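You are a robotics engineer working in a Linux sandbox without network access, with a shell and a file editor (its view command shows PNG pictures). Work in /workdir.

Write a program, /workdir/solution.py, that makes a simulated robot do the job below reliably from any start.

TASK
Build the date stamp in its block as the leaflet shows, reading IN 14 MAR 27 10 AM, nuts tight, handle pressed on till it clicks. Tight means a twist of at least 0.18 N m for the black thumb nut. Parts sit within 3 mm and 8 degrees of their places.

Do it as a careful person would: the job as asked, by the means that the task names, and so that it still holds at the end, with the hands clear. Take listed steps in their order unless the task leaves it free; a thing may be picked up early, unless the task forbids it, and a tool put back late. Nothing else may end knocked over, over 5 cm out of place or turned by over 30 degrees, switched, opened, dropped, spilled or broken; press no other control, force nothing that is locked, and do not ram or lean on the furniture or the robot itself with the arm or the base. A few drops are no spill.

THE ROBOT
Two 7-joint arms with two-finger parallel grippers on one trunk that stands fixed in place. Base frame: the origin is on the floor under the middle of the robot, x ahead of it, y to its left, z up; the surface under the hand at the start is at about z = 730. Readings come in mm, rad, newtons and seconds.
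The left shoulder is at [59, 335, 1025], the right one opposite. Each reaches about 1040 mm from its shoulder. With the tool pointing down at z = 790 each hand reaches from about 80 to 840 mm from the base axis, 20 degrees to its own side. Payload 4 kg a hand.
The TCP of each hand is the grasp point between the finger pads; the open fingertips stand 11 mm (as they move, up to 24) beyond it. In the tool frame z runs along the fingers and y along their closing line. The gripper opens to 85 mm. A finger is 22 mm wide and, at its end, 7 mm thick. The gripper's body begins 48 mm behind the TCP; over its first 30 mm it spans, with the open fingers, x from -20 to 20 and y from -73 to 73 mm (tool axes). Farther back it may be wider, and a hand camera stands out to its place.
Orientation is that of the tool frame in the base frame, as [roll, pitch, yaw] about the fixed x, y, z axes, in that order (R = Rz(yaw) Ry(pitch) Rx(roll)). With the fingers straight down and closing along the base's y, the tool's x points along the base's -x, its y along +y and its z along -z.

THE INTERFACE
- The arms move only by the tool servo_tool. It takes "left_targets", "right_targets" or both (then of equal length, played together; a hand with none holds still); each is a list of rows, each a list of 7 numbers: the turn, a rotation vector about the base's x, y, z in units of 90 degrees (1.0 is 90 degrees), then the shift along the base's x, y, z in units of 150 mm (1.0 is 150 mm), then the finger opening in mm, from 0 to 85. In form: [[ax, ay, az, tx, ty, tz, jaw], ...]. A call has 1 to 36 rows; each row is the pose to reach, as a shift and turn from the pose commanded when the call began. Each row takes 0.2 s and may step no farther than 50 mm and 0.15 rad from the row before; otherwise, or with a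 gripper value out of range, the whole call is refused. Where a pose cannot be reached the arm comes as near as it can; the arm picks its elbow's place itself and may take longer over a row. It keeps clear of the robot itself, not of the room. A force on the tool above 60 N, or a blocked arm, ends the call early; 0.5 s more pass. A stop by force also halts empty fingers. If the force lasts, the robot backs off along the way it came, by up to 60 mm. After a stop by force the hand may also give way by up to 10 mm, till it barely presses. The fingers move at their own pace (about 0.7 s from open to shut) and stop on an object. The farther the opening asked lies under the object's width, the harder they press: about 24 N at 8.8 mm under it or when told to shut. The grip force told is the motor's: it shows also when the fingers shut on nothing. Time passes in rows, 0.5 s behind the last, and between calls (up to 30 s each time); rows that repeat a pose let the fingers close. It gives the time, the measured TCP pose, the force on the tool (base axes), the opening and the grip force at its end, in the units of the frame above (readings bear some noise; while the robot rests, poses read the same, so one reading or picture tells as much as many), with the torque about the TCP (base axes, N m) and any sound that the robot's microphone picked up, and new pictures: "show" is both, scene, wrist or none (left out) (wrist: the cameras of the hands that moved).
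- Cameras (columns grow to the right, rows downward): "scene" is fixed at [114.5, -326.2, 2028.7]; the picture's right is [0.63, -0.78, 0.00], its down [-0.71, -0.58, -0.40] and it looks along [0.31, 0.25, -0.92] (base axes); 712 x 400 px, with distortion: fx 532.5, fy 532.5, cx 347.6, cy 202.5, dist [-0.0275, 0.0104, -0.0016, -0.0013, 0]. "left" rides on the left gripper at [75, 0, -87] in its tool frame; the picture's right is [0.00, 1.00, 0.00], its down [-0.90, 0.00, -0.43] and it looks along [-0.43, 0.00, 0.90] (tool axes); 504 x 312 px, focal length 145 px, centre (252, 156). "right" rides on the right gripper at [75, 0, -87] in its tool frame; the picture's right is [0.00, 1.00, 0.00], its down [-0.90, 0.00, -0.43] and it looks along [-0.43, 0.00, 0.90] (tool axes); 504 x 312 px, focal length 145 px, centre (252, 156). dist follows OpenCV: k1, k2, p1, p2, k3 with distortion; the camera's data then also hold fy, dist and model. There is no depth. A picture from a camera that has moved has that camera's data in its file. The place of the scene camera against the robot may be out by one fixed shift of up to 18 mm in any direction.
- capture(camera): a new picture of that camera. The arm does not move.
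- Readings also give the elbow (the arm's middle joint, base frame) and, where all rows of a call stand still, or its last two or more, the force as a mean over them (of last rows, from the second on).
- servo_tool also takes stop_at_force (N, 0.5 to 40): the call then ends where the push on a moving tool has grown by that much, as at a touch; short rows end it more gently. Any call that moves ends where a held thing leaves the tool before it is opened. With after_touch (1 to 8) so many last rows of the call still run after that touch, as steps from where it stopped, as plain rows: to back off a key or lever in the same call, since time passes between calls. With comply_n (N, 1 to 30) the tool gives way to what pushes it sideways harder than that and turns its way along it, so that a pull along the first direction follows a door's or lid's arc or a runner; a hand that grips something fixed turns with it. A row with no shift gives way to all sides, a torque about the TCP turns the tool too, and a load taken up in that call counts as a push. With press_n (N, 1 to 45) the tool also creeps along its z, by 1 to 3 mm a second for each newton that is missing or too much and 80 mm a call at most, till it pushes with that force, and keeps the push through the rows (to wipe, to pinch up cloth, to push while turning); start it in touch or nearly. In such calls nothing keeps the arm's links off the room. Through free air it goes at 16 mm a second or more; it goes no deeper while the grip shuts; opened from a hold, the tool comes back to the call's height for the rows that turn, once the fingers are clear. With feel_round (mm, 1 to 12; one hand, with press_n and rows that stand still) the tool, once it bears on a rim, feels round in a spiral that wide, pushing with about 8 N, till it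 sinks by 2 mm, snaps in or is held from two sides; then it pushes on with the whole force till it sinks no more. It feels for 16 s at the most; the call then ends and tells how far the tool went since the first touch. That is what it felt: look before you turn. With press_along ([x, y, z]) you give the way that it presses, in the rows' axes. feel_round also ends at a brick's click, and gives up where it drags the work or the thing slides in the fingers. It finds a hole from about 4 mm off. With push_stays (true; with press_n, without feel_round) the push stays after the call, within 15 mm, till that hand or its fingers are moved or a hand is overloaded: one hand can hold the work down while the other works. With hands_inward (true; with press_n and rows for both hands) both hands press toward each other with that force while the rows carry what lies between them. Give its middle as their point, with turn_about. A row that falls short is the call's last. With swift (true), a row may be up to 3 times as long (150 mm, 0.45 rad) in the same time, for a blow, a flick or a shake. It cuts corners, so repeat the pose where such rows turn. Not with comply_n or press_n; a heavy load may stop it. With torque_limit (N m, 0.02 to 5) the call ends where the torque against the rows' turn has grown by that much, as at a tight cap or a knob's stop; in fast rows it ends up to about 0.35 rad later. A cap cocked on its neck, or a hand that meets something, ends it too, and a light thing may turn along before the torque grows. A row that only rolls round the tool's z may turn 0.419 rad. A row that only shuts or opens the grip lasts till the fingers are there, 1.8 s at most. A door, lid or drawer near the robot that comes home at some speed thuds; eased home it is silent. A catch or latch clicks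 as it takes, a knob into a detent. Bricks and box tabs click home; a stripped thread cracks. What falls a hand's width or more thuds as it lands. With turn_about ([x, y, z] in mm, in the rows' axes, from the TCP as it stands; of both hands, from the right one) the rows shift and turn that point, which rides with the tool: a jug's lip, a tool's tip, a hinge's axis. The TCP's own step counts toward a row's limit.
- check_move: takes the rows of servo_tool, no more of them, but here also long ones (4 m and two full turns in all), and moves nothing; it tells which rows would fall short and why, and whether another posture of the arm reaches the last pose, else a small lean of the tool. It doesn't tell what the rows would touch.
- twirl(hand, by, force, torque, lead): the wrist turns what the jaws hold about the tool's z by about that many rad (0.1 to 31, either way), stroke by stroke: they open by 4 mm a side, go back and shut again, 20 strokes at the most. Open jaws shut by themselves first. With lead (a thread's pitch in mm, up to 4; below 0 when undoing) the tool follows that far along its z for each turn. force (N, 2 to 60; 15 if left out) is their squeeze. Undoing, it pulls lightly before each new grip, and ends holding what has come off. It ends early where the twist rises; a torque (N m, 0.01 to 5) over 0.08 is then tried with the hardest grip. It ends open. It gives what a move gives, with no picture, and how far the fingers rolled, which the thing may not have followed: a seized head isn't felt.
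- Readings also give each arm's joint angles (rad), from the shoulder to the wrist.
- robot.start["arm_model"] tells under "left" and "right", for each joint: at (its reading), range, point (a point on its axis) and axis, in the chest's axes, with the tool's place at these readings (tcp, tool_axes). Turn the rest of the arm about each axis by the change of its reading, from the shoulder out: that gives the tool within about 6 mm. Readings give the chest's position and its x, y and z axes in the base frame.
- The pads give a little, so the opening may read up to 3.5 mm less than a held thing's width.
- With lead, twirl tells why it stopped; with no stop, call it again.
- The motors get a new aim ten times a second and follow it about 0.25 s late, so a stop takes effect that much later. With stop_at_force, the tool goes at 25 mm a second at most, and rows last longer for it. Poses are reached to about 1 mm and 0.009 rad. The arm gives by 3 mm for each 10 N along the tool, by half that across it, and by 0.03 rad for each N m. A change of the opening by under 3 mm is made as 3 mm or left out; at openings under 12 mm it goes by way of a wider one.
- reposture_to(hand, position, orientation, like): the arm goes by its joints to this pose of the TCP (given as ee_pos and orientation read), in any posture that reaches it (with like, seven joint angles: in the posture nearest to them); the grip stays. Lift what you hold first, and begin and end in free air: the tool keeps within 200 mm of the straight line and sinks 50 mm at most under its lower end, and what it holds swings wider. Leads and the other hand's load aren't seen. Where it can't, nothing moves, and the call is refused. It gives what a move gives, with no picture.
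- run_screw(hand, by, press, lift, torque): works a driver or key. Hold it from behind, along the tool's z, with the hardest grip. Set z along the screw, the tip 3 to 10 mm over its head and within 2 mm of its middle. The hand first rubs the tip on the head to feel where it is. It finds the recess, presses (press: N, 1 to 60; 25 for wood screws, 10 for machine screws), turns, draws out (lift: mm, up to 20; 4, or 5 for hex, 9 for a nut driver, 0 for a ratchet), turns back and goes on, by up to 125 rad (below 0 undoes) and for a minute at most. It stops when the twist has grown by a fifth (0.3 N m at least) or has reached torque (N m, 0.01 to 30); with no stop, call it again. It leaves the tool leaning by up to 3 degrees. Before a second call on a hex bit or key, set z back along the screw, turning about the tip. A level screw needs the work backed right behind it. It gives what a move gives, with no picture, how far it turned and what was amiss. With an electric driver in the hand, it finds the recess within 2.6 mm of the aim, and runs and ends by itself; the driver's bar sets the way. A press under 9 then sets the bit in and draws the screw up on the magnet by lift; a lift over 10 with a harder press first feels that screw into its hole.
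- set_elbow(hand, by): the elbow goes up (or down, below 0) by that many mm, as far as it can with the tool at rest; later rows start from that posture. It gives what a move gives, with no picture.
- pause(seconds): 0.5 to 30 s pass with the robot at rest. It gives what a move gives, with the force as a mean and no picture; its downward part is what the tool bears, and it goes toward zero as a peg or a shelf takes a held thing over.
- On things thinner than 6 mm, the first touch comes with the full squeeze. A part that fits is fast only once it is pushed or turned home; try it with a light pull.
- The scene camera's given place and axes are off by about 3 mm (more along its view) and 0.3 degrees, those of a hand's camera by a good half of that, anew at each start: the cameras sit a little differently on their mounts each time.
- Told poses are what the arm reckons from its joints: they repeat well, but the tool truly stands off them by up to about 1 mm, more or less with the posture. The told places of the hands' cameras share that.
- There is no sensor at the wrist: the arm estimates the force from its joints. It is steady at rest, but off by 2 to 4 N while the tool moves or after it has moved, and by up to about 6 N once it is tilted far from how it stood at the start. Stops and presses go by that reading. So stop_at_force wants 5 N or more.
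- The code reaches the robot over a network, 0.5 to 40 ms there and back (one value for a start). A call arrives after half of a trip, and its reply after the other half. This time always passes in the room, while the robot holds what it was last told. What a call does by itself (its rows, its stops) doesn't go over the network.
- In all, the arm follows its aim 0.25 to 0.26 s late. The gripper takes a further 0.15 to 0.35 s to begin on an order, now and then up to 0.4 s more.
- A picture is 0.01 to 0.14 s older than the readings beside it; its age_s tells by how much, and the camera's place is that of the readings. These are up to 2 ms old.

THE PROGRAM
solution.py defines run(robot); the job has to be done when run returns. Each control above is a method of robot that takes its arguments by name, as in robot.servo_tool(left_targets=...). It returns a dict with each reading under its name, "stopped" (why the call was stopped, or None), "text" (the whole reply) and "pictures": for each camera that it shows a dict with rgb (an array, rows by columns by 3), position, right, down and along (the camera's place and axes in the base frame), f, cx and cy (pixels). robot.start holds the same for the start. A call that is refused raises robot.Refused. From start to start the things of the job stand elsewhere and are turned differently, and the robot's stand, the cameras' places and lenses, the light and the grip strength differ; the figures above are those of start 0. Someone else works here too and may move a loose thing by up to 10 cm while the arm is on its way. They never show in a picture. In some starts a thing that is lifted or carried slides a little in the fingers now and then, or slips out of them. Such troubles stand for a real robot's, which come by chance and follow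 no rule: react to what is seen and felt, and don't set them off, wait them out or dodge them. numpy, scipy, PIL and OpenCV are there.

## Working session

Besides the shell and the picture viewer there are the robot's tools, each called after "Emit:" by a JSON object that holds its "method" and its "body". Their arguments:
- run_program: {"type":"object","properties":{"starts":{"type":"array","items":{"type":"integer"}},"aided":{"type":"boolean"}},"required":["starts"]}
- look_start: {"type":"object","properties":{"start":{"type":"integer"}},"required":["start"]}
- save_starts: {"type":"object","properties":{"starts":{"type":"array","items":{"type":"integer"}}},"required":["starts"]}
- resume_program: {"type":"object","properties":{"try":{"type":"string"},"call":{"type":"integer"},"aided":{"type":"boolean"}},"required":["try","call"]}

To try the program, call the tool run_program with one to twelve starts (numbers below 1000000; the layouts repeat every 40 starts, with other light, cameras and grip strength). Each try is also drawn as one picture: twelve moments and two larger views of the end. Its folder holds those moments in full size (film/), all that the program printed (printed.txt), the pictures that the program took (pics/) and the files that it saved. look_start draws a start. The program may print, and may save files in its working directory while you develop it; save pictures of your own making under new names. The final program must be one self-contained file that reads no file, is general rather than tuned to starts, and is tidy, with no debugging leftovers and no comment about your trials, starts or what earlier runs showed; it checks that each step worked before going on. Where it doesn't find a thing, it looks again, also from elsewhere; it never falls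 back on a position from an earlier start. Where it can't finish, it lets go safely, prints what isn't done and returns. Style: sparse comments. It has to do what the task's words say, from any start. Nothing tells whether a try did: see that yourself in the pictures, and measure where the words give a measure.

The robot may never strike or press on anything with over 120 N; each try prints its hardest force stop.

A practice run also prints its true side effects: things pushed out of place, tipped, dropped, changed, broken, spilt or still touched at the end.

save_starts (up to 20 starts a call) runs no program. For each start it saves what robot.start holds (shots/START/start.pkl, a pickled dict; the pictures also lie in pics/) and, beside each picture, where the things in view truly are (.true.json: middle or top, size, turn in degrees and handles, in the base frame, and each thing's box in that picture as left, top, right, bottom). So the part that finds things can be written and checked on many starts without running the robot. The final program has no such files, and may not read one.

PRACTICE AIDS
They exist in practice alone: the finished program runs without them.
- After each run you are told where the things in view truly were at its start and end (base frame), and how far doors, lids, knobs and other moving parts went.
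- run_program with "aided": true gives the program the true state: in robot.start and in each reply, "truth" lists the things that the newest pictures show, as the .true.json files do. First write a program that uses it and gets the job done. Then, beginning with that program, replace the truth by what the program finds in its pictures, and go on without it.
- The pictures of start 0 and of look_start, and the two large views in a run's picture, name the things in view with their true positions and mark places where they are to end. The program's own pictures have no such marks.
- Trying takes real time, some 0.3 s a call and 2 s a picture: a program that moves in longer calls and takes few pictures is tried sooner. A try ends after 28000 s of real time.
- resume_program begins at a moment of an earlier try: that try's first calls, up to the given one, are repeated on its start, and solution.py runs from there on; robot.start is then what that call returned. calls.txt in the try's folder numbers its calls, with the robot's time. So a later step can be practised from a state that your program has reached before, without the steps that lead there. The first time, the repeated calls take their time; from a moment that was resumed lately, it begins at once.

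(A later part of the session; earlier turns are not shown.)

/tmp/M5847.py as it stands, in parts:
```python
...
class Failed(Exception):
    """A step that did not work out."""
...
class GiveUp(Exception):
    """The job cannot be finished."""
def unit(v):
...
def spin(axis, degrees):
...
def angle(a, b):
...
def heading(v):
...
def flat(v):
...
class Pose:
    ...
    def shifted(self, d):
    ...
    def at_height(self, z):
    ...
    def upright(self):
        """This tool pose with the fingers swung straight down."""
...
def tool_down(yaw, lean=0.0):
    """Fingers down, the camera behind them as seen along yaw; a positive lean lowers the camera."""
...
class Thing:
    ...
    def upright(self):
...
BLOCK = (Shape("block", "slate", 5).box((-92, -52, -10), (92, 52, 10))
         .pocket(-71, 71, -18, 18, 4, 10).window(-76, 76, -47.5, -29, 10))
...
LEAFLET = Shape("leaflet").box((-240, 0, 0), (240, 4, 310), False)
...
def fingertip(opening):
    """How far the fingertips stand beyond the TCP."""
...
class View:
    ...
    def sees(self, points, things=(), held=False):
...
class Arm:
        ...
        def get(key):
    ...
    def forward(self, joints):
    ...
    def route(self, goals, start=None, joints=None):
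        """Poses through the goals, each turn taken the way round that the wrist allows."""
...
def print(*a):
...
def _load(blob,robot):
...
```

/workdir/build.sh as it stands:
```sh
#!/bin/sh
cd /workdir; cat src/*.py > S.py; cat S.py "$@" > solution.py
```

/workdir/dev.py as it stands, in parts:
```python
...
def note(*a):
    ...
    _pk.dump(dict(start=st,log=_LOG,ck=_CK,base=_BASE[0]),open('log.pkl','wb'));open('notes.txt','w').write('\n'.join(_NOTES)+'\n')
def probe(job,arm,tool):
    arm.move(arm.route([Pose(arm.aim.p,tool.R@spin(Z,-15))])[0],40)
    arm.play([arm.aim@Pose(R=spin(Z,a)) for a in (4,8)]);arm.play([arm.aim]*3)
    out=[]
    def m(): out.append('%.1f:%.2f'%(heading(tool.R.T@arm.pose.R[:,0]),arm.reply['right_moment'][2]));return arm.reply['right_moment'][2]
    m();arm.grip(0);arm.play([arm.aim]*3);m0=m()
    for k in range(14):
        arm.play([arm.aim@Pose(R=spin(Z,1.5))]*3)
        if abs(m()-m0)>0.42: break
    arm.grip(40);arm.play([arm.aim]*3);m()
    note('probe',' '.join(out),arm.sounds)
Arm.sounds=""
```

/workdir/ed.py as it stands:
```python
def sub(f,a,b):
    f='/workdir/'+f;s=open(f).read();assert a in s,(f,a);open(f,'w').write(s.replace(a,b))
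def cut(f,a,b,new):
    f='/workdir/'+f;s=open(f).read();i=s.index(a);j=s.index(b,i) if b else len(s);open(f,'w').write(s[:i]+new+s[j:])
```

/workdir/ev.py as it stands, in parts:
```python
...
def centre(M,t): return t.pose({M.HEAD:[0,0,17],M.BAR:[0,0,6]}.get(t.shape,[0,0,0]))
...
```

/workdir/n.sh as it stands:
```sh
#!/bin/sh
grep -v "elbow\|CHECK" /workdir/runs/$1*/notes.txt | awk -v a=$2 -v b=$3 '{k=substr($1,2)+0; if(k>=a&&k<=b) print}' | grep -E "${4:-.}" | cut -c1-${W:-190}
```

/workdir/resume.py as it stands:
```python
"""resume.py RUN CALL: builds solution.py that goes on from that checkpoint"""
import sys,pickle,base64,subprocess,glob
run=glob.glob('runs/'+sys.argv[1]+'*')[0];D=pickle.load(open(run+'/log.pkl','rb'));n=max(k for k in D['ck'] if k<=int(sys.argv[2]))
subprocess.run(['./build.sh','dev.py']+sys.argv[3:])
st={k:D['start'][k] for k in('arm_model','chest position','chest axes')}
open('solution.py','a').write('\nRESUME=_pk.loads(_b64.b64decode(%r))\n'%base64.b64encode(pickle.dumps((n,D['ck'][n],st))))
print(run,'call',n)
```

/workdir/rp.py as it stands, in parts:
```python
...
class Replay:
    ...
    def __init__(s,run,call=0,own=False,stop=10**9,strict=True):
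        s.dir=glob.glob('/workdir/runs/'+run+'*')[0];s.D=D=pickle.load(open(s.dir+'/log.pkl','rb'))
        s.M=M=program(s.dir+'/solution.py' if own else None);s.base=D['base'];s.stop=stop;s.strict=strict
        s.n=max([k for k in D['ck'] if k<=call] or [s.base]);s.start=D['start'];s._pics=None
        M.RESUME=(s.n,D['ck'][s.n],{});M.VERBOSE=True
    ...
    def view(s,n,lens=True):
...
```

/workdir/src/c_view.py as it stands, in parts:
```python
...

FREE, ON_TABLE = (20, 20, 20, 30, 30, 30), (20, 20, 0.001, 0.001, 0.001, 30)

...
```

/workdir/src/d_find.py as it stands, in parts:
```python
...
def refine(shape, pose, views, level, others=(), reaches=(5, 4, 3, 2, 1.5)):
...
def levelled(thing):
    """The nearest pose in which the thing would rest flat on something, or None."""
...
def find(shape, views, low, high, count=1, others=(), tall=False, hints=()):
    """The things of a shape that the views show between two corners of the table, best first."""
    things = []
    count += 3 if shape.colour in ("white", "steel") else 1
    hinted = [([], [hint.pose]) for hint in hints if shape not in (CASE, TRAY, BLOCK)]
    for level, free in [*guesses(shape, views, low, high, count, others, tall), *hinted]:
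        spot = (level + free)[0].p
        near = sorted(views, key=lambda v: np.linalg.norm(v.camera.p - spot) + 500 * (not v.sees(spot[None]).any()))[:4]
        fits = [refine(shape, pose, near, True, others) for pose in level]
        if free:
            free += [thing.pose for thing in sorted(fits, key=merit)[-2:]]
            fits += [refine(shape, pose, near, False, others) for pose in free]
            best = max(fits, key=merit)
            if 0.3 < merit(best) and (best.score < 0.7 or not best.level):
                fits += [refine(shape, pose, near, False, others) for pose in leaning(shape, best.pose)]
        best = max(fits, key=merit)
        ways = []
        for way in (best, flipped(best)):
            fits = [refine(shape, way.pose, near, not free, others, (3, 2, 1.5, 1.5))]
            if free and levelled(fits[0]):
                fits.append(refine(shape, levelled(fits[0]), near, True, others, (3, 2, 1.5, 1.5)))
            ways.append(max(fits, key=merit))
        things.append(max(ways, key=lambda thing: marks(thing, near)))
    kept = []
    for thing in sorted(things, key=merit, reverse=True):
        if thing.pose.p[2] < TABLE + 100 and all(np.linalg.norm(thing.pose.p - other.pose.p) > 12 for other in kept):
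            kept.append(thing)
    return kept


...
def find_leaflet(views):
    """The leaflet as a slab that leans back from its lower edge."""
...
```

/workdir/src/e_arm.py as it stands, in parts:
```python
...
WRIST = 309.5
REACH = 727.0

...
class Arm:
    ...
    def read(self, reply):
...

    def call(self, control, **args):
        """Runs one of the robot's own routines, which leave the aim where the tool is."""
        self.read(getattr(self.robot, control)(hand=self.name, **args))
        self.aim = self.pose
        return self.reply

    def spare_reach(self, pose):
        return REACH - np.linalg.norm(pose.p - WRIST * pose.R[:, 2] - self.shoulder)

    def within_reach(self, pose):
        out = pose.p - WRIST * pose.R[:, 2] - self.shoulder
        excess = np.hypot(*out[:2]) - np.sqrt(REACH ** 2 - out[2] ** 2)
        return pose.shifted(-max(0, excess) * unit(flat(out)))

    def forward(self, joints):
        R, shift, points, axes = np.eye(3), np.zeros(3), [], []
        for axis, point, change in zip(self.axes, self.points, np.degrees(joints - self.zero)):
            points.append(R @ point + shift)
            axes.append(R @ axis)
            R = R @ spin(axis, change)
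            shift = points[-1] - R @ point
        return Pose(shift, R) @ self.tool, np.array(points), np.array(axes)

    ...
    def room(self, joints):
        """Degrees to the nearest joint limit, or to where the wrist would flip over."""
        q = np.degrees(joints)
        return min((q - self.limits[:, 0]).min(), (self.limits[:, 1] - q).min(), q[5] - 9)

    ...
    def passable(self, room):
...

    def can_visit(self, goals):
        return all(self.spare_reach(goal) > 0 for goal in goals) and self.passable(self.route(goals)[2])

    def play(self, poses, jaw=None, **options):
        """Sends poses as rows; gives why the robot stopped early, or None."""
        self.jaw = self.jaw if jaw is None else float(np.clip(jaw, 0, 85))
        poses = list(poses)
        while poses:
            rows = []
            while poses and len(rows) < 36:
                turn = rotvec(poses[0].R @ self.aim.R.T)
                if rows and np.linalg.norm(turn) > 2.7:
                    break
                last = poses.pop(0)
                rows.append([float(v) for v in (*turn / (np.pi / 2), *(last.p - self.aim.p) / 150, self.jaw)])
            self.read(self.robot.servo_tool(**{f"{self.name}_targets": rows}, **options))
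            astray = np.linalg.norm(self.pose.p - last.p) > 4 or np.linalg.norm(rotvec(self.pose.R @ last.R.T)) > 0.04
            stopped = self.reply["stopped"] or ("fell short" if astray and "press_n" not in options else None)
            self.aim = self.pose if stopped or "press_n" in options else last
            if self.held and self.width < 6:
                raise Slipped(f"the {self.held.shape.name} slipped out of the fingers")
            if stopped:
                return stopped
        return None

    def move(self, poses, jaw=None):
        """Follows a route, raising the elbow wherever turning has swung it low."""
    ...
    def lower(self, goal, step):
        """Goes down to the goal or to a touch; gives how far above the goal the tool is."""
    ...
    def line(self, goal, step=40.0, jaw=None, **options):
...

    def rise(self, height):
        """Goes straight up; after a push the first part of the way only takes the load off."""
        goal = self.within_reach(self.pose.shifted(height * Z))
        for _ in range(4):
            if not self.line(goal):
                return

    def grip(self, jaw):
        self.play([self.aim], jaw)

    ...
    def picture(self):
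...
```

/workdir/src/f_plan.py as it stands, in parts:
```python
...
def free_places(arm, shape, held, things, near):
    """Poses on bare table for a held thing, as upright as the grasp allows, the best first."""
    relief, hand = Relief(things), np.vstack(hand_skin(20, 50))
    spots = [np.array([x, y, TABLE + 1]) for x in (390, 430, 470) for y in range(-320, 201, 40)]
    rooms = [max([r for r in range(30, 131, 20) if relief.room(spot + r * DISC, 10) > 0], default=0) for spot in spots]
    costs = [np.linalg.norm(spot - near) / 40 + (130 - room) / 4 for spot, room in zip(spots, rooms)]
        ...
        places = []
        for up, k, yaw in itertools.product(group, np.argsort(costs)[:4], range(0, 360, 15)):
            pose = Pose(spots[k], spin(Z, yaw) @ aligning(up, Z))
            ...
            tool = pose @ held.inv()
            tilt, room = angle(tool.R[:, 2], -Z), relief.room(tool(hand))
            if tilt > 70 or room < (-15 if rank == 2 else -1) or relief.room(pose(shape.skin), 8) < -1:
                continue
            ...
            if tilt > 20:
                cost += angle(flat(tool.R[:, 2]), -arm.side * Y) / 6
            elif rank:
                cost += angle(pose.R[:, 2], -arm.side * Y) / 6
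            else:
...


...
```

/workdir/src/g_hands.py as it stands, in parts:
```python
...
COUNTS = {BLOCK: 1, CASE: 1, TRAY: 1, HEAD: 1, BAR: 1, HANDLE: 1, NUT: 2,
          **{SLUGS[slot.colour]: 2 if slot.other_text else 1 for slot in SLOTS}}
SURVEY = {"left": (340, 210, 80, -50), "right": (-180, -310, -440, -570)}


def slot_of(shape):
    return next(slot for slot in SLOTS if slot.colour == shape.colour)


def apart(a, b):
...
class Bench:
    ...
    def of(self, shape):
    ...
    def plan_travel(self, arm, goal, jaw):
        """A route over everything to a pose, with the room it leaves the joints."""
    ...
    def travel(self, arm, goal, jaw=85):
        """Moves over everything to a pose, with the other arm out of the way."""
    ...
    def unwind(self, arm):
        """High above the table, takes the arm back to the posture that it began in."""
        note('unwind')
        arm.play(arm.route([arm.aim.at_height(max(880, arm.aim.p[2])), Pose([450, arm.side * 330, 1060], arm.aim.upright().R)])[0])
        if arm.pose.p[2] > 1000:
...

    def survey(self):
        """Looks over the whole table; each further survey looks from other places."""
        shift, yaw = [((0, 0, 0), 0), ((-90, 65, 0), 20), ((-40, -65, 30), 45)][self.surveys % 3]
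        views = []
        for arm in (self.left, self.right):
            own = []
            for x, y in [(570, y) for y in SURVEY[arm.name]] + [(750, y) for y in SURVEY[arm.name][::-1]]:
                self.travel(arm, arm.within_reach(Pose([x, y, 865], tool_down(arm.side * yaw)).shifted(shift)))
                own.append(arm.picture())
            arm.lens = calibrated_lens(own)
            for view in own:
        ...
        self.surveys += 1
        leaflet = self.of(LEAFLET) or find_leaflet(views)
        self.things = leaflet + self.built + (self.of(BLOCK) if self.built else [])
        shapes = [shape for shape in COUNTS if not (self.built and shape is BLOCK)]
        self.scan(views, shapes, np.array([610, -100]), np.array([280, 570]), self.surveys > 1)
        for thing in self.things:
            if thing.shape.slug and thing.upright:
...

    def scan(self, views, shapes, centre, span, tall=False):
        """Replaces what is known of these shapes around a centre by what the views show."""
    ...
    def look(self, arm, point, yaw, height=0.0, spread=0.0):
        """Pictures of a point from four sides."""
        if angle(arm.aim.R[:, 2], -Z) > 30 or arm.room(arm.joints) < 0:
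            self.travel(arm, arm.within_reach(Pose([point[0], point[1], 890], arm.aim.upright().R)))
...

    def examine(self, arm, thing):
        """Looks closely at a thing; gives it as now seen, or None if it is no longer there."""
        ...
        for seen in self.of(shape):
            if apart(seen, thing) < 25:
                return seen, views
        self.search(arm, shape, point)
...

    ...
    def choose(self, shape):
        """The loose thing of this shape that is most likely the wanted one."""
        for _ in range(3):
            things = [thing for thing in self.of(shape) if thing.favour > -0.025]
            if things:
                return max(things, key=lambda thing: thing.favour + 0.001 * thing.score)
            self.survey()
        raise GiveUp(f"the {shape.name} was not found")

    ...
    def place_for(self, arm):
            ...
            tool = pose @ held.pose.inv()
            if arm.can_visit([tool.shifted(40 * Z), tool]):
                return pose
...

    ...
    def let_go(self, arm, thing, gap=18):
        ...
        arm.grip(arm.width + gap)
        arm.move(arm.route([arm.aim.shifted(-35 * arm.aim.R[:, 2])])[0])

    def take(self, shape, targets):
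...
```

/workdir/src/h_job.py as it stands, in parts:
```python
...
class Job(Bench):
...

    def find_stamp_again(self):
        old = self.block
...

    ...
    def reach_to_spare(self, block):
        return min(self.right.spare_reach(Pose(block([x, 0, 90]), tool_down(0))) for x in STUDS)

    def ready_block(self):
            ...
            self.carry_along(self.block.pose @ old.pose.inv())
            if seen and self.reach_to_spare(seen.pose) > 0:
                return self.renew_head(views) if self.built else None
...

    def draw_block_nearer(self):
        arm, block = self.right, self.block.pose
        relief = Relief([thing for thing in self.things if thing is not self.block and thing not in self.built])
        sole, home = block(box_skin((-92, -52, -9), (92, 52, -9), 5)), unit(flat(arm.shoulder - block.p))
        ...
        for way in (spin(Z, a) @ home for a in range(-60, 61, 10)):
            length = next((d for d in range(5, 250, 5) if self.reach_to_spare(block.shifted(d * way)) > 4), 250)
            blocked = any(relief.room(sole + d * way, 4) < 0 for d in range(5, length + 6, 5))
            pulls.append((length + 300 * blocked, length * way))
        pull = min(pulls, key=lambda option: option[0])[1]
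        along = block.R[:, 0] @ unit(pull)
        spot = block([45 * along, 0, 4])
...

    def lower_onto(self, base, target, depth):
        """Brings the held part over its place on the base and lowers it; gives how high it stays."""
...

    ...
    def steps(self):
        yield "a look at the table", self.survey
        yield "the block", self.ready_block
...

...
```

```bash
cd /workdir; export OMP_NUM_THREADS=1; W=170 ./n.sh 023_start16 200 300;  W=170 ./n.sh 023_start15 987 1070; W=170 ./n.sh 023_start14 727 800;W=170 ./n.sh 023_start14 285 335; W=170 ./n.sh 023_start4 695 740;  W=170 ./n.sh 023_start5 346 380 | cut -c1-170; python cl.py 023_start5 362 369 | cut -c1-120
```

```text
#200 examined right head<675.1 -367.4 746.9|5.4 -5.7 77.0> s0.81 -> head<674.8 -367.3 747.8|3.0 -7.1 76.8> s0.67
#208 gripped right head<-0.9 0.0 20.3|0.0 173.1 0.0> s0.67 0.16 34.00 34.30 <-0.7 -0.2 0.2|0.0 -0.0 -0.2> 
#222 examined right head<430.0 -200.0 738.0|0.0 0.0 120.0> s1.00L -> head<430.4 -200.8 739.2|-0.4 -0.9 119.8> s0.67
#230 gripped right head<-0.8 -0.0 19.6|0.0 179.8 0.0> s0.67 0.07 34.00 34.10 <-0.8 -0.2 -0.5|0.1 -0.1 -0.1> 
#246 examined right head<430.0 -160.0 738.0|0.0 0.0 120.0> s1.00L -> head<430.7 -160.2 739.1|-0.5 -1.0 120.2> s0.68
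#254 gripped right head<0.1 -0.0 19.8|0.0 -179.9 -0.0> s0.68 0.08 34.00 34.10 <0.1 0.2 -0.4|0.0 0.1 0.2> 
#270 examined right head<390.0 -120.0 738.0|0.0 0.0 120.0> s1.00L -> head<390.7 -119.6 739.3|-0.3 -0.8 119.7> s0.66
#278 gripped right head<-0.2 0.0 19.7|-0.0 179.8 0.0> s0.66 0.06 34.00 34.10 <-0.2 -0.1 -0.3|-0.2 -0.1 -0.3> 
#292 examined right head<390.0 -80.0 738.0|0.0 0.0 120.0> s1.00L -> head<390.6 -80.1 739.1|0.7 0.5 120.0> s0.68
#300 gripped right head<0.2 0.0 19.9|-0.0 179.6 0.0> s0.68 0.05 34.00 34.10 <0.3 -0.5 -0.3|0.4 -0.1 0.0> 
#998 examined right nut<642.2 -208.1 741.6|-41.6 6.2 20.6> s0.59 -> nut<641.8 -207.8 741.0|-40.9 13.6 38.2> s0.54
#1005 gripped right nut<-0.2 0.0 22.0|137.5 66.8 53.2> s0.54 1.66 25.93 24.30 <-0.2 0.0 -0.1|-0.1 0.0 0.3> 
#1020 examined right nut<430.0 -120.0 743.2|-41.7 11.7 42.9> s1.00L -> nut<431.0 -125.8 736.0|0.0 -0.0 31.3> s0.69L
#1027 gripped right nut<0.0 0.0 18.6|2.0 179.7 0.0> s0.69L 0.15 25.96 26.40 <0.1 -0.1 -0.5|-0.0 -0.3 -0.0> 
#1042 examined right nut<430.0 -80.0 736.0|0.0 0.0 120.0> s1.00L -> nut<428.9 -80.3 736.0|0.0 -0.0 123.7> s0.68L
#1049 gripped right nut<-0.3 -0.0 19.6|94.7 152.9 0.1> s0.68L 0.15 26.00 25.60 <-0.2 -0.1 0.5|-0.1 -0.2 0.2> 
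#1062 examined right nut<430.0 -80.0 736.0|0.0 0.0 120.0> s1.00L -> nut<429.9 -80.0 736.0|0.0 -0.0 3.1> s0.68L
#1069 gripped right nut<0.6 -0.0 19.0|-123.7 130.8 -0.0> s0.68L 0.15 25.96 24.30 <0.6 -1.0 -0.1|0.1 0.0 -0.1> 
#736 examined right nut<613.2 -267.7 744.0|0.0 0.0 6.0> s0.64L -> nut<613.0 -267.7 744.9|0.1 0.2 -12.0> s0.71
#743 gripped right nut<0.0 -0.0 18.4|177.8 -28.2 -0.1> s0.71 0.00 25.95 25.90 <-0.1 0.0 -0.4|0.1 0.3 -0.0> 
#757 examined right nut<390.0 -160.0 736.0|0.0 0.0 120.0> s1.00L -> nut<390.2 -159.7 736.0|0.0 -0.0 119.9> s0.56L
#764 gripped right nut<-0.9 -0.0 19.7|89.6 156.0 0.1> s0.56L 0.15 25.93 26.20 <-0.9 0.3 0.6|-0.0 -0.1 0.1> 
#777 examined right nut<390.0 -120.0 736.0|0.0 0.0 120.0> s1.00L -> nut<389.1 -120.3 737.0|0.9 -0.5 125.8> s0.59
#785 gripped right nut<-0.7 0.0 18.6|8.9 178.8 0.1> s0.59 0.00 25.99 25.60 <-0.7 0.4 -0.2|-0.0 -0.2 0.1> 
#285 examined right red slug<430.0 80.0 745.0|-0.0 -0.0 -165.0> s1.00L -> red slug<430.0 79.5 745.0|-0.0 0.0 14.1> s0.71L
#295 gripped right red slug<-3.2 0.0 29.8|180.0 0.0 0.3> s0.71L 0 16.00 16.00 <-0.1 0.3 -0.3|-0.2 -0.2 0.0> 
#298 hover red slug <-2.0 -0.0 29.7|-179.9 0.0 5.2> <-3.2 0.0 29.8|180.0 0.0 0.3> 0.31 <-0.8 -0.2 0.0|0.0 0.0 0.1> 0.84
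#300 lowered [-0.3 0.2 0.1] [-1.5 3.1 2.7]
#311 confirm red slug <0.7 -0.4 0.1|1.6 -0.4 1.6> 0.46 True 0.36 0.00
#311 head <-0.2 -0.3 0.0|0.0 -0.0 0.1> 0.76
#311 Done: the slug IN.
#313 unwind
#315 Trying again: the left arm has no way to get there.
#317 unwind
#318 unwind
#319 Trying again: the left arm has no way to get there.
#321 unwind
#696 confirm blue slug <-0.5 -0.1 1.0|1.2 0.2 0.2> 0.65 True 0.51 0.00
#696 head <-0.1 -0.1 0.0|0.0 0.0 0.2> 0.72
#696 Done: the slug 27.
#706 examined left green slug<514.5 258.8 736.0|122.1 10.5 -122.1> s0.81L -> green slug<513.5 259.3 736.0|122.3 10.2 -122.3> s0.78L
#713 gripped left green slug<-2.6 0.0 25.0|152.5 0.0 95.7> s0.78L 4.47 16.00 16.00 <-0.0 -0.2 -0.4|-0.2 -0.2 0.1> 
#718 unwind
#719 Trying again: the left arm has no way to get there.
#724 unwind
#346 confirm yellow slug <0.2 0.2 0.6|0.1 0.7 0.7> 0.43 True 0.45 0.05
#346 head <-0.2 0.2 0.0|-0.0 -0.0 -0.0> 0.74
#346 Done: the slug MAR.
#355 examined left blue slug<649.6 274.2 737.0|-25.2 87.4 25.2> s0.80L -> blue slug<649.0 274.2 737.9|-24.4 87.5 25.9> s0.85
#362 gripped left blue slug<-3.2 -0.0 24.9|-152.8 0.0 -95.1> s0.85 3.68 16.00 16.00 <-0.0 -0.6 0.9|0.3 0.0 0.1> 
#368 unwind
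362 l 1 {'show': 'wrist'} [661.1 280.7 758.9] F [-0.  1.  0.] w 16.0   []
363 l 1  [660.5 280.5 784.1] F [ 1.  1. -0.] w 16.0   
364 l 20  [491.2 194.8 807.7] F [ 1. -0.  1.] w 16.0   
365 l 13  [384.6 140.2 774.1] F [ 2. -0.  0.] w 16.0   
366 l 12 {'stop_at_force': 6} [384.5 140.3 758.2] F [1. 0. 2.] w 16.0 row 12 (): the force on the tool changed by a  
367 l 1  [384.5 140.3 758.2] F [1. 0. 1.] w 33.6   
368 l 1  [377.  170.3 773.5] F [1. 0. 1.] w 33.6   
369 l 11  [ 450.9  330.6 1060.3] F [-1.  1. -1.] w 33.6   
```

```bash
cd /workdir; export OMP_NUM_THREADS=1; cat > t_a.py <<'E'
from rp import *
S=[]
for d in sorted(glob.glob('runs/023*')):
    R=Replay(d[5:]+'/../'+d[5:])
    ns=[int(l.split()[0][1:]) for l in open(R.dir+'/notes.txt') if 'unwind' in l]
    out=[]
    for n in ns[:(2 if len(R.D['log'])<300 else 9)]:
        if n>=len(R.D['log']): continue
        k=R.D['log'][n][1];h='left' if 'left_targets' in k else 'right';q=R.D['log'][n-1][2]
        q2=R.D['log'][n][2]
        print(d[13:],n,h,np.degrees(q[h+'_joint angles']).round().astype(int),np.round(q[h+'_ee_pos']).astype(int),np.degrees(q[h+'_orientation']).round().astype(int)[1:],'-> q6',round(np.degrees(q2[h+'_joint angles'][5])))
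E
python t_a.py
```

```text
t1 17 left [  6  68 -19  26  17  87 166] [750 210 865] [   0 -180] -> q6 78
t1 44 right [   9   65   30   33  -27   86 -173] [ 750 -310  865] [   0 -180] -> q6 78
t1 313 left [ 11  14  45 114 169 -56 -31] [370 480 950] [   0 -110] -> q6 -56
t1 317 left [ -6  10  24 110 175 -61 175] [370 480 975] [ 0 36] -> q6 -61
t1 318 left [ -6  10  24 110 175 -61 175] [370 480 975] [ 0 36] -> q6 -61
t1 321 left [  0   8  30 107 175 -65 175] [ 370  480 1000] [ 0 36] -> q6 -65
t14 17 left [  6  68 -19  26  17  87 166] [750 210 865] [   0 -180] -> q6 78
t14 44 right [   9   65   30   33  -27   86 -173] [ 750 -310  865] [   0 -180] -> q6 78
t14 313 left [ 11  14  45 114 169 -56 -31] [370 480 950] [   0 -110] -> q6 -56
t14 317 left [ -6  10  24 110 175 -61 175] [370 480 975] [ 0 36] -> q6 -61
t14 318 left [ -6  10  24 110 175 -61 175] [370 480 975] [ 0 36] -> q6 -61
t14 321 left [  0   8  30 107 175 -65 175] [ 370  480 1000] [ 0 36] -> q6 -65
t15 36 right [   8   65   28   33  -26   85 -173] [ 750 -310  865] [  0 180] -> q6 78
t16 34 right [  -5   66   20   28  -18   87 -166] [ 750 -440  865] [  0 180] -> q6 77
t2 26 right [-35  45 -40  85  31  61 168] [ 570 -440  865] [  0 180] -> q6 79
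t2 30 right [-53  59 -62  74  52  76 171] [ 570 -571  865] [  0 180] -> q6 85
t26 36 right [   9   65   29   33  -26   86 -173] [ 750 -310  864] [   0 -180] -> q6 78
t3 34 right [  -5   66   21   28  -19   87 -165] [ 750 -441  864] [   0 -180] -> q6 77
t3 143 left [   1   67   10  140 -108   80 -155] [377  90 774] [-65 -75] -> q6 -87
t4 17 left [  7  67 -16  27  14  87 167] [750 210 864] [  0 180] -> q6 78
t4 28 right [-34  45 -39  85  30  61 168] [ 570 -439  864] [  0 180] -> q6 79
t4 49 left [  6  68 -19  26  18  87 166] [750 210 864] [  0 180] -> q6 78
t4 72 right [   9   65   29   33  -26   86 -173] [ 750 -310  865] [   0 -180] -> q6 78
t4 718 left [ -17   67   27  130  -79   85 -160] [375 251 773] [-64 -75] -> q6 117
t4 724 left [  16   57   83  133  -65  118 -176] [384 265 921] [-54 -76] -> q6 56
t5 34 right [  -5   67   20   28  -19   87 -166] [ 750 -440  864] [   0 -180] -> q6 78
t5 302 left [ -10   58    2  141 -105   61 -158] [377 127 780] [-57 -76] -> q6 -90
t5 368 left [  -9   67   19  137  -92   81 -157] [377 170 774] [-64 -75] -> q6 -88
t8 36 right [  12   66   43   33  -38   88 -170] [ 750 -310  864] [  0 180] -> q6 79
t8 917 right [  -5   66   21   28  -19   87 -166] [ 750 -439  865] [  0 180] -> q6 77
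t9 43 right [   9   65   29   34  -26   85 -173] [ 750 -310  865] [   0 -180] -> q6 78
```

```bash
cd /workdir; export OMP_NUM_THREADS=1; sed -i "s|s.dir=glob.glob('/workdir/runs/'+run+'\*')\[0\]|s.dir=sorted(glob.glob('/workdir/runs/'+run+'*'))[0]|" rp.py; sed -i 's|runs/\$1\*/notes.txt|runs/$1/notes.txt|' n.sh; sed -i "s|run=glob.glob('runs/'+sys.argv\[1\]+'\*')\[0\]|run='runs/'+sys.argv[1]|" resume.py; cat > t_a.py <<'E'
from rp import *
import copy
R=Replay('023_start5');M=R.M
J=M._load(R.D['ck'][346],None)
for h,q0 in (('left',None),('right',None)):
    a=J[h];s=a.side
    start=M.Pose([640,s*200 if s>0 else -300,800],M.tool_down(s*100,26))
    a.aim=a.forward(a.zero)[0];a.joints=a.zero.copy()
    _,j,r=a.route([start]);a.aim=start;a.joints=j;print(h,np.degrees(j).round(),r)
    park=M.Pose([370,s*480,950],M.tool_down(s*70))
    for x in (390,450):
      for y in ((160,80,0,-80) if s>0 else (-300,-200,-100,0)):
        o=[]
        for yaw in (45,60,75,90,105,120,135):
            d=M.spin(M.Z,-s*yaw)@M.X
            tool=M.Pose([x,y,760],M.tool_down(M.heading(-d),-64))
            _,j,r=a.route([tool.shifted(50*M.Z),tool])
            back=tool.shifted(-35*tool.R[:,2])
            r2=a.route([back,back.at_height(830),park],tool,j)[2]
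            r3=a.route([back,back.at_height(830),M.Pose([540,s*330,900],tool.upright().R)],tool,j)[2]
            o.append('%3d/%3d/%3d'%(r,r2,r3))
        print(x,'%4d'%y,'  '.join(o))
E
python t_a.py
```

```text
left [22. 63. -3. 52. 25. 81. 48.] 36.67475472793686
390  160 -57/-67/-67  -73/-74/-74  -11/ -4/ -4   -7/ -3/ -3    4/  7/  7   11/ 13/ 13   17/ 19/ 19
390   80 -33/-44/-41  -63/-67/-67  -29/-24/-24  -13/ -8/ -8    8/ 11/ 11   15/ 17/ 17   22/ 23/ 23
390    0 -11/-26/-25  -49/-53/-53  -45/-43/-43  -18/-15/-15    4/  6/  6   17/ 19/ 19   26/ 28/ 28
390  -80  -6/-26/-26  -36/-38/-38  -55/-55/-55  -18/-17/-17    5/  8/  8   22/ 23/ 23   31/ 31/ 33
450  160 -94/-96/-96  -71/-77/-77  -14/-12/-12    5/  8/  8   16/ 18/ 18   22/ 24/ 24   21/ 19/ 19
450   80 -34/-38/-38  -63/-65/-65  -18/-14/-14    0/  2/  2  -18/-25/-27   20/ 22/ 22   26/ 23/ 23
450    0 -20/-25/-27  -52/-54/-54  -30/-28/-28   -3/  0/  0   18/ 20/ 20   29/ 30/ 30   29/ 26/ 26
450  -80 -13/-28/-28  -43/-44/-44  -39/-39/-39   -4/ -2/ -2   20/ 22/ 22   33/ 31/ 35   27/ 29/ 29
right [ 10.  59. -12.  63.  34.  74.  49.] 37.05207356897665
390 -300 -59/-57/-57   -8/ 11/  7   14/ 17/ 17    7/  9/  9   13/ 15/ 15   11/ 13/-90   15/ 16/ 16
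390 -200 -67/-72/-72  -70/-69/-69    0/  6/  6    3/  7/  7   -5/-28/-25   21/ 23/-90   20/ 21/ 21
390 -100 -49/-59/-59  -75/-78/-78  -25/-20/-20  -10/ -5/ -5   14/ 16/ 16   18/ 20/ 20   25/ 27/ 27
390    0 -20/-26/-30  -92/-96/-96  -47/-45/-45  -13/ -9/ -9    7/ 10/ 10   22/ 24/ 24   31/ 32/ 32
450 -300 -64/-63/-63   -4/ 10/  8    6/  9/  9   19/ 21/ 21   18/ 19/ 19   22/ 21/ 21   16/  9/  9
450 -200 -84/-84/-84  -25/-18/-18    4/ 10/ 10   10/ 13/ 13   19/ 21/ 21   25/ 27/ 27   23/ 18/ 18
450 -100 -95/-111/-111  -55/-54/-54  -15/-10/-10    6/ 10/ 10  -19/-25/-27   23/ 25/ 25   28/ 25/ 25
450    0 -94/-111/-111  -41/-44/-44  -32/-30/-30    0/  5/  5   23/ 24/ 24   28/ 29/ 29   29/ 29/ 29
```

```bash
cd /workdir; export OMP_NUM_THREADS=1; python cl.py 023_start9 141 146 | cut -c1-170; W=150 ./n.sh 023_start9 40 175; W=170 ./n.sh 023_start8 795 830;  python cl.py 023_start8 800 806 | cut -c1-100; cat > t_a.py <<'E'
from rp import *
R=Replay('023_start9')
for n in range(142,146):
    name,k,q=R.D['log'][n-1];print(n,np.degrees(q['right_joint angles']).round(),np.degrees(q['right_orientation']).round(),np.round(np.array(k.get('right_targets',[[0]*7]))[-1,:6]*([90]*3+[150]*3)))
E
python t_a.py; for s in 3 4 6 8 9 26; do grep -c " felt " runs/023_start$s/notes.txt; done | tr '\n' ' '; grep -h " press \| touch " runs/023_start{3,4,6,9,26}/notes.txt
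```

```text
141 r 9 {'stop_at_force': 6} [ 595.1 -104.4  780. ] F [-0. -1. -3.] w 34.0 row 5 (): the force on the tool changed by as  
142 r 1 {'press_n': 6, 'feel_round': 2.5} [ 594.1 -104.1  780.1] F [ 4. -5.  2.] w 34.0   
143 r 1  [ 594.1 -104.1  780.2] F [-0. -1. -1.] w 43.7   
144 r 1  [590.1 -99.  812.8] F [ 0.  0. -2.] w 43.7   
145 r 1  [590.2 -98.8 811.5] F [ 0.  0. -2.] w 51.7   
146 r 1  [590.3 -99.  836.4] F [-1.  0. -1.] w 51.7   
#43 unwind
#51 Done: a look at the table.
#67 examined right block<662.4 -72.1 740.0|0.0 0.0 35.7> s0.50L ->
#89 examined right block<595.6 -103.9 740.0|-0.0 -0.0 35.9> s0.54L -> block<595.4 -104.6 740.0|-0.0 -0.0 36.2> s0.55L
#89 Done: the block.
#103 examined right head<702.2 -278.5 752.7|-7.7 4.5 89.0> s0.76 -> head<701.2 -278.3 753.3|-6.8 4.8 89.0> s0.65
#111 gripped right head<0.4 0.0 20.2|-0.0 -172.5 0.0> s0.65 0.11 34.00 34.00 <0.1 0.3 0.1|0.0 0.1 0.1> 
#127 examined right head<430.0 -280.0 738.0|0.0 0.0 120.0> s1.00L -> head<430.2 -279.8 738.0|0.0 0.0 120.3> s0.57L
#134 gripped right head<0.1 -0.0 21.2|180.0 0.0 0.2> s0.57L 0 34.00 34.00 <0.1 -0.1 -0.4|-0.2 -0.1 0.1> 
#137 hover head <1.3 -0.0 24.0|180.0 0.3 -1.7> <0.1 -0.0 21.2|180.0 0.0 0.2> 0.55 <-0.5 0.2 -0.0|-0.0 0.0 -0.2> 0.70
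#141 lowered [-0.2 0.3 6.8] [-0.3 -0.8 -3.1]
#142 felt [-1.2 0.6 6.9] [4.4 -5.1 1.7] the right tool went since the first touch: [-1.1, 0.4, 0.0]
#144 Trying again: the right arm did not arrive (fell short).
#158 examined right head<595.4 -104.6 752.0|-0.0 -0.0 36.2> s1.00L -> head<594.3 -104.5 752.0|0.0 -0.0 36.1> s0.77L
#165 gripped right head<-0.3 -0.0 22.0|-180.0 0.0 0.0> s0.77L 0 34.00 34.00 <-0.3 0.0 -0.5|0.0 0.0 -0.1> 
#168 hover head <-1.0 -0.1 22.5|180.0 -0.2 0.6> <-0.3 -0.0 22.0|-180.0 0.0 0.0> 0.77 <-0.6 0.2 -0.0|-0.0 0.0 -0.0> 0.65
#170 lowered [0.2 0.1 0.2] [-0.7 -1.6 0.2]
#802 gripped right handle<16.8 -0.0 8.7|-132.9 48.6 -75.7> s0.73 2.30 24.93 24.00 <-0.5 -0.0 -0.1|-0.1 0.0 -0.1> 
#804 Trying again: the handle slipped out of the fingers.
800 r 7 {'stop_at_force': 6} [ 557.8 -362.4  768.1] F [-1.  1.  0.] w 38.5   
801 r 1  [ 557.7 -362.4  768.2] F [-1.  1.  1.] w 24.0   
802 r 1 {'show': 'wrist'} [ 557.7 -362.4  768.2] F [-1.  1.  0.] w 24.0   []
803 r 1  [ 557.  -363.   793.4] F [-1.  0. -1.] w 24.0   
804 r 20  [ 497.8 -268.4  785.3] F [-2.  0.  1.] w 0.0 row 15 (): the held thing left the tool; the 
805 r 1  [ 497.8 -268.3  800.4] F [-1.  0.  0.] w 0.0   
806 r 7  [ 482.8 -287.8  852.7] F [-1. -1. -1.] w 85.2   
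142 [ 32.  53.  17.  76. -15.  53.  24.] [179.   0.  36.] [0. 0. 0. 0. 0. 0.]
143 [ 32.  53.  17.  76. -15.  53.  24.] [179.   0.  36.] [0. 0. 0. 0. 0. 0.]
144 [ 32.  50.  17.  75. -14.  58.  23.] [179.   1.  36.] [-0.  0.  0. -0.  1. 35.]
145 [ 32.  50.  17.  75. -14.  57.  23.] [179.   1.  36.] [0. 0. 0. 0. 0. 0.]
2 2 3 1 1 1 #886 touch 4.14 [0.4 3.8 4.3] 
#887 press [0.5 0.3 -3.0] [-5.6 0.9 24.6] snap
#1174 touch 4.64 [-1.1 -1.2 -0.7] 
#1175 press [0.4 0.7 -2.7] [-7.6 -2.3 24.6] snap
#805 touch 4.24 [1.2 -0.8 3.0] 
#806 press [1.3 0.6 -3.2] [-4.8 -2.2 24.7] snap
#1097 touch 4.64 [1.1 1.5 -1.0] 
#1098 press [1.0 0.1 -2.6] [-6.2 -0.9 24.9] snap
#966 touch 3.44 [-1.2 0.1 4.4] 
#967 press [0.6 0.4 -3.9] [-7.1 -2.7 24.7] snap
```

```bash
cd /workdir; export OMP_NUM_THREADS=1; cat > t_a.py <<'E'
from ed import *
A='src/e_arm.py';G='src/g_hands.py';H='src/h_job.py';F='src/f_plan.py';D='src/d_find.py'
cut(A,'    def call(self','    def spare_reach','''    def order(self, control, **args):
        try:
            return self.read(getattr(self.robot, control)(**args))
        except self.robot.Refused as refusal:
            raise Failed(f"the {self.name} arm refused ({refusal})") from None

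    def call(self, control, **args):
        """Runs one of the robot's own routines, which leave the aim where the tool is."""
        self.order(control, hand=self.name, **args)
        self.aim = self.pose
        return self.reply

''')
sub(A,'self.read(self.robot.servo_tool(**{f"{self.name}_targets": rows}, **options))','self.order("servo_tool", **{f"{self.name}_targets": rows}, **options)')
cut(A,'        excess = np.hypot','    def forward','''        radius = np.hypot(*out[:2])
        wanted = np.clip(radius, np.sqrt(max(0, FOLDED ** 2 - out[2] ** 2)), np.sqrt(REACH ** 2 - out[2] ** 2))
        return pose.shifted((wanted - radius) * unit(flat(out)))

''')
sub(A,'REACH = 727.0','FOLDED, REACH = 275.0, 727.0')
sub(A,'q[5] - 9','q[5] - 10')
sub(A,'''    def can_visit(self, goals):
        return all(self.spare_reach(goal) > 0 for goal in goals) and self.passable(self.route(goals)[2])
''','''    def can_visit(self, goals, margin=3):
        if any(np.linalg.norm(self.within_reach(goal).p - goal.p) > 0.01 for goal in goals):
            return False
        _, joints, room = self.route(goals)
        return self.passable(room) and self.room(joints) > margin
''')
cut(A,'    def rise(self','    def grip(self','''    def withdraw(self, way):
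        """Backs away into free air; after a push the first stretch only takes the load off."""
        goal = self.within_reach(self.pose.shifted(way))
        for _ in range(4):
            if not self.line(goal):
                break
        self.aim = self.pose

''')
import re
for f in (G,H):
    s=open(f).read();s=re.sub(r'arm\.rise\((\d+)\)',r'arm.withdraw(\1 * Z)',s);open(f,'w').write(s)
sub(G,'''        arm.move(arm.route([arm.aim.shifted(-35 * arm.aim.R[:, 2])])[0])
''','''        arm.withdraw(-35 * arm.aim.R[:, 2])
''')
cut(G,'        arm.play(arm.route([arm.aim.at_height','    def survey','''        arm.line(arm.within_reach(arm.aim.at_height(max(890, arm.aim.p[2]))))
        arm.line(Pose([470, arm.side * 330, 1000], arm.aim.R))
        for x, y, z in itertools.product((470, 600, 400), (330, 480, 180), (1060, 1160)):
            with contextlib.suppress(Failed):
                if arm.pose.p[2] > 940 and arm.pose.p[0] < 600:
                    arm.call("reposture_to", position=[x, arm.side * y, z], like=arm.zero.tolist(),
                             orientation=[np.pi, 0, np.pi + arm.side * 0.5])
                    return

    def photograph(self, arm, poses):
        """Pictures from those of the poses that the arm can take, turned a little where need be."""
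        if arm.room(arm.joints) < 0:
            self.unwind(arm)
        views = []
        for pose in poses:
            for turn in (0, 25, -25):
                goal = arm.within_reach(Pose(pose.p, spin(Z, arm.side * turn) @ pose.R))
                if self.plan_travel(arm, goal, 85)[0] > 0:
                    self.travel(arm, goal)
                    views.append(arm.picture())
                    break
        if len(views) < 2:
            self.unwind(arm)
            raise Failed(f"the {arm.name} arm cannot look there")
        return views

''')
cut(G,'        shift, yaw = [','            arm.lens = ','''        (near, far), aside, height = SURVEYS[self.surveys % len(SURVEYS)]
        views = []
        for arm, lanes in ((self.left, (340, 210, 80, -50)), (self.right, (-180, -310, -440, -570))):
            spots = [(near, y) for y in lanes] + [(far, y) for y in lanes[::-1]]
            own = self.photograph(arm, [Pose([x, y + aside, height], tool_down(arm.side * 20)) for x, y in spots])
''')
cut(G,'SURVEY = ','def slot_of','''SURVEYS = [((570, 750), 0, 865), ((350, 490), 30, 880), ((640, 760), 65, 895), ((520, 700), -65, 880)]


''')
sub(G,'''        self.scan(views, shapes, np.array([610, -100]), np.array([280, 570]), self.surveys > 1)
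''','''        self.scan(views, shapes, np.array([(near + far) / 2 - 40, aside - 100]), np.array([280, 590]), self.surveys > 1)
''')
sub(G,'''        leaflet = self.of(LEAFLET) or find_leaflet(views)
        self.things = leaflet + self.built + (self.of(BLOCK) if self.built else [])
''','''        if not self.of(LEAFLET):
            self.things += find_leaflet(views)
''')
cut(G,'        views = []\n        for pose in poses:\n            for turn in (0, 25, -25):\n                if self.plan_travel(arm, Pose(','    def examine','''        return self.photograph(arm, poses)

''')
sub(G,'if angle(arm.aim.R[:, 2], -Z) > 30 or arm.room(arm.joints) < 0:','if angle(arm.aim.R[:, 2], -Z) > 30:')
sub(G,'for _ in range(3):\n            things = [thing for thing in self.of(shape)','for _ in range(5):\n            things = [thing for thing in self.of(shape)')
sub(G,'if arm.can_visit([tool.shifted(40 * Z), tool]):','if arm.can_visit([tool.shifted(40 * Z), tool], 12):')
sub(F,'cost += angle(flat(tool.R[:, 2]), -arm.side * Y) / 6','cost += angle(flat(tool.R[:, 2]), spin(Z, -128 * arm.side) @ X) / 4')
sub(F,'cost += angle(pose.R[:, 2], -arm.side * Y) / 6','cost += angle(pose.R[:, 2], -arm.side * Y) / 6')
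sub(F,'relief.room(tool(hand))','relief.room(tool(hand), 12)')
sub(F,'np.argsort(costs)[:4]','np.argsort(costs)[:6]')
sub(F,'[:30])','[:40])')
# level fits may float a little in height
sub('src/c_view.py','FREE, ON_TABLE = (20, 20, 20, 30, 30, 30), (20, 20, 0.001, 0.001, 0.001, 30)','FREE, ON_TABLE = (20, 20, 20, 30, 30, 30), (20, 20, 0.001, 0.001, 0.001, 30)')
sub(D,'''            if free and levelled(fits[0]):
                fits.append(refine(shape, levelled(fits[0]), near, True, others, (3, 2, 1.5, 1.5)))
''','''            if free and levelled(fits[0]):
                rest = levelled(fits[0])
                for z in (rest.p[2], np.clip(fits[0].pose.p[2], rest.p[2] - 1.5, rest.p[2] + 1.5)):
                    fits.append(refine(shape, rest.at_height(z), near, True, others, (3, 2, 1.5, 1.5)))
''')
# drag
sub(H,'Pose(block([x, 0, 90]), tool_down(0))','Pose(block([x, 0, 102]), tool_down(0))')
sub(H,'if seen and self.reach_to_spare(seen.pose) > 0:','if seen and (self.built or self.reach_to_spare(seen.pose) > 3):')
sub(H,'self.reach_to_spare(block.shifted(d * way)) > 4','self.reach_to_spare(block.shifted(d * way)) > 18')
sub(H,'''if thing is not self.block and thing not in self.built])''','''if thing is not self.block])''')
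sub(H,'range(5, length + 6, 5)','range(5, length + 16, 5)')
cut(H,'        along = block.R[:, 0] @ unit(pull)','    def lower_onto','''        spot = block([45 * block.R[:, 0] @ unit(pull), 0, 4])
        tools = [Pose(spot - fingertip(0) * R[:, 2] + 11 * np.sin(np.radians(lean)) * Z, R)
                 for lean in (0, 8, 16, 24) for turn in range(0, 360, 90)
                 for R in [tool_down(heading(block.R[:, 0]) + turn, lean)]]
        tool = next((tool for tool in tools if arm.can_visit([tool.shifted(25 * Z), tool, tool.shifted(pull)], 10)), None)
        if not tool:
            raise GiveUp("the block is out of reach")
        self.travel(arm, tool.shifted(25 * Z), 0)
        if arm.lower(tool.shifted(-2 * Z), 1.5) > 6:
            raise Failed("the fingers missed the block's pocket")
        arm.line(arm.aim.shifted(pull + 20 * unit(pull)), step=3.0, press_n=18, press_along=[0, 0, -1])
        self.block.pose = block.shifted(flat(arm.pose.p - tool.p))
        arm.withdraw(30 * Z)

''')
s=open('dev.py').read();s=s[:s.index('def probe')]+'''Arm.sounds=""
def probe(job,arm,tool):
    if len(job.done)<13: return
    def tr():
        arm.grip(60);arm.picture();T=arm.reply.get('truth') or []
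        return [(t['name'][:7],t['yaw']) for t in T if t['name'].startswith('setting') or 'nut' in t['name'] and np.linalg.norm(np.array(t['centre'])-tool.p)<40]
    note('probe',tr())
    for tq in (0.25,0.32,0.42,0.6):
        arm.grip(36);r=arm.call('twirl',by=2,force=15,torque=tq,lead=1.0)
        note('probe',tq,r['text'],tr(),arm.sounds)
''';open('dev.py','w').write(s)
E
python t_a.py; ./build.sh dev.py; sed -n '/def survey/,/def look/p' src/g_hands.py; cat > t_b.py <<'E'
from rp import *
R=Replay('023_start2');M=R.M
J=M._load(R.D['ck'][0],None);B=M.Job.__new__(M.Job);B.__dict__.update(J)
for (near,far),aside,height in M.SURVEYS:
  for arm,lanes in ((B.left,(340,210,80,-50)),(B.right,(-180,-310,-440,-570))):
    o=[]
    for x,y in [(near,y) for y in lanes]+[(far,y) for y in lanes[::-1]]:
        g=arm.within_reach(M.Pose([x,y+aside,height],M.tool_down(arm.side*20)))
        p,j,r=arm.route([g]);o.append(round(r))
        if r>0: arm.aim=g;arm.joints=j
    print(near,arm.name,o)
E
python t_b.py
```

```text
    def survey(self):
        """Looks over the whole table; each further survey looks from other places."""
        (near, far), aside, height = SURVEYS[self.surveys % len(SURVEYS)]
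        views = []
        for arm, lanes in ((self.left, (340, 210, 80, -50)), (self.right, (-180, -310, -440, -570))):
            spots = [(near, y) for y in lanes] + [(far, y) for y in lanes[::-1]]
            own = self.photograph(arm, [Pose([x, y + aside, height], tool_down(arm.side * 20)) for x, y in spots])
            arm.lens = calibrated_lens(own)
            for view in own:
                view.camera = view.tool @ arm.lens
            views += own
        self.surveys += 1
        if not self.of(LEAFLET):
            self.things += find_leaflet(views)
        shapes = [shape for shape in COUNTS if not (self.built and shape is BLOCK)]
        self.scan(views, shapes, np.array([(near + far) / 2 - 40, aside - 100]), np.array([280, 590]), self.surveys > 1)
        for thing in self.things:
            if thing.shape.slug and thing.upright:
                thing.favour = 0.1 * read_slug(thing, views, slot_of(thing.shape))[2]

    def scan(self, views, shapes, centre, span, tall=False):
        """Replaces what is known of these shapes around a centre by what the views show."""
        for shape in shapes:
            old = [t for t in self.of(shape) if (np.abs(t.pose.p[:2] - centre[:2]) < span - 5).all()]
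            self.things = [thing for thing in self.things if thing not in old]
            room = COUNTS[shape] - sum(thing.shape is shape for thing in self.built)
            hiding = [t for t in self.things if t.shape in (CASE, BLOCK, LEAFLET) or t in self.built]
            low, high = centre[:2] - span, centre[:2] + span
            found = find(shape, views, low, high, COUNTS[shape], hiding, tall, old) if room else []
            for thing in found:
                large = [t for t in self.things if t.shape is shape or not t.shape.slug or t in self.built]
                enough = 0.25 if shape in (BLOCK, CASE, TRAY) else 0.38
                if thing.score > enough and all(overlap(thing, other) < 0.08 for other in large):
                    thing.favour = next((t.favour for t in old if apart(t, thing) < 10), 0.0)
                    self.things.append(thing)
            surplus = sorted(self.of(shape), key=lambda thing: (thing in found, merit(thing)))[::-1][room:]
            self.things = [thing for thing in self.things if thing not in surplus]

    def look(self, arm, point, yaw, height=0.0, spread=0.0):
570 left [27, 33, 47, 44, 18, 18, 21, 21]
570 right [26, 31, 16, 2, -1, 5, 14, 21]
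350 left [18, 17, 21, 33, 46, 46, 42, 30]
350 right [25, 18, 8, -13, -2, 11, 19, 37]
640 left [23, 26, 39, 35, 17, 17, 17, 13]
640 right [43, 32, 19, 6, 4, 7, 17, 19]
520 left [20, 45, 49, 41, 21, 18, 28, 32]
520 right [35, 20, 4, -9, -8, 5, 8, 20]
```

```bash
cd /workdir; export OMP_NUM_THREADS=1; cat > t_a.py <<'E'
from ed import *
G='src/g_hands.py';H='src/h_job.py'
cut(G,'SURVEYS = ','def slot_of','''SURVEYS = [((570, 750), 0, 865), ((500, 690), -65, 880), ((350, 490), 30, 880), ((640, 760), 65, 895)]


''')
cut(G,'    def survey(self):','            arm.lens = ','''    def missing(self):
        return [shape for shape in COUNTS if sum(thing.shape is shape for thing in self.things) < COUNTS[shape]]

    def survey(self, shapes):
        """Looks over the table for these shapes; each further survey looks from other places."""
        (near, far), aside, height = SURVEYS[self.surveys % len(SURVEYS)]
        views = []
        for arm, lanes in ((self.left, (340, 210, 80, -50)), (self.right, (-180, -310, -440, -570))):
            spots = np.array([(near, y, 0) for y in lanes] + [(far, y, 0) for y in lanes[::-1]]) + [0, aside, height]
            own = self.photograph(arm, [
                Pose(spot, tool_down(heading(spot - arm.shoulder) / 2 + arm.side * 25)) for spot in spots])
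''')
cut(G,'        shapes = [shape for shape in COUNTS if not','        self.scan(views, shapes, np','')
sub(G,'''            if thing.shape.slug and thing.upright:
                thing.favour = 0.1''','''            if thing.shape.slug and thing.shape in shapes and thing.upright and not thing.favour:
                thing.favour = 0.1''')
sub(G,'''            old = [t for t in self.of(shape) if (np.abs(t.pose.p[:2] - centre[:2]) < span - 5).all()]
''','''            old = [t for t in self.of(shape) if (np.abs(t.pose.p[:2] - centre[:2]) < span - 5).all()
                   and sum(view.sees(t.pose.p[None])[0] for view in views) > 1]
''')
sub(G,'''            if apart(seen, thing) < 25:
                return seen, views''','''            if seen is not thing and apart(seen, thing) < 25:
                return seen, views''')
sub(G,'            self.survey()\n','            self.survey([shape])\n')
sub(H,'yield "a look at the table", self.survey','yield "a look at the table", self.look_around')
sub(H,'    def find_stamp_again','''    def look_around(self):
        while self.surveys < 2 and self.missing():
            self.survey(self.missing())
            note("missing", *[shape.name for shape in self.missing()])

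    def find_stamp_again''')
E
python t_a.py; ./build.sh dev.py; sed -i 's/M.tool_down(arm.side\*20)/M.tool_down(M.heading(np.array([x,y+aside,0])-arm.shoulder)\/2+arm.side*25)/' t_b.py; python t_b.py; python -c "import solution"
```

```text
570 left [27, 36, 44, 44, 18, 18, 21, 26]
570 right [25, 34, 25, 17, 13, 15, 21, 21]
500 left [30, 43, 47, 43, 18, 19, 28, 35]
500 right [32, 27, 18, 9, 9, 12, 19, 26]
350 left [18, 17, 21, 33, 47, 48, 43, 38]
350 right [25, 17, 16, 4, 7, 12, 22, 33]
640 left [32, 34, 40, 34, 17, 17, 17, 16]
640 right [36, 30, 23, 15, 14, 15, 19, 19]
```

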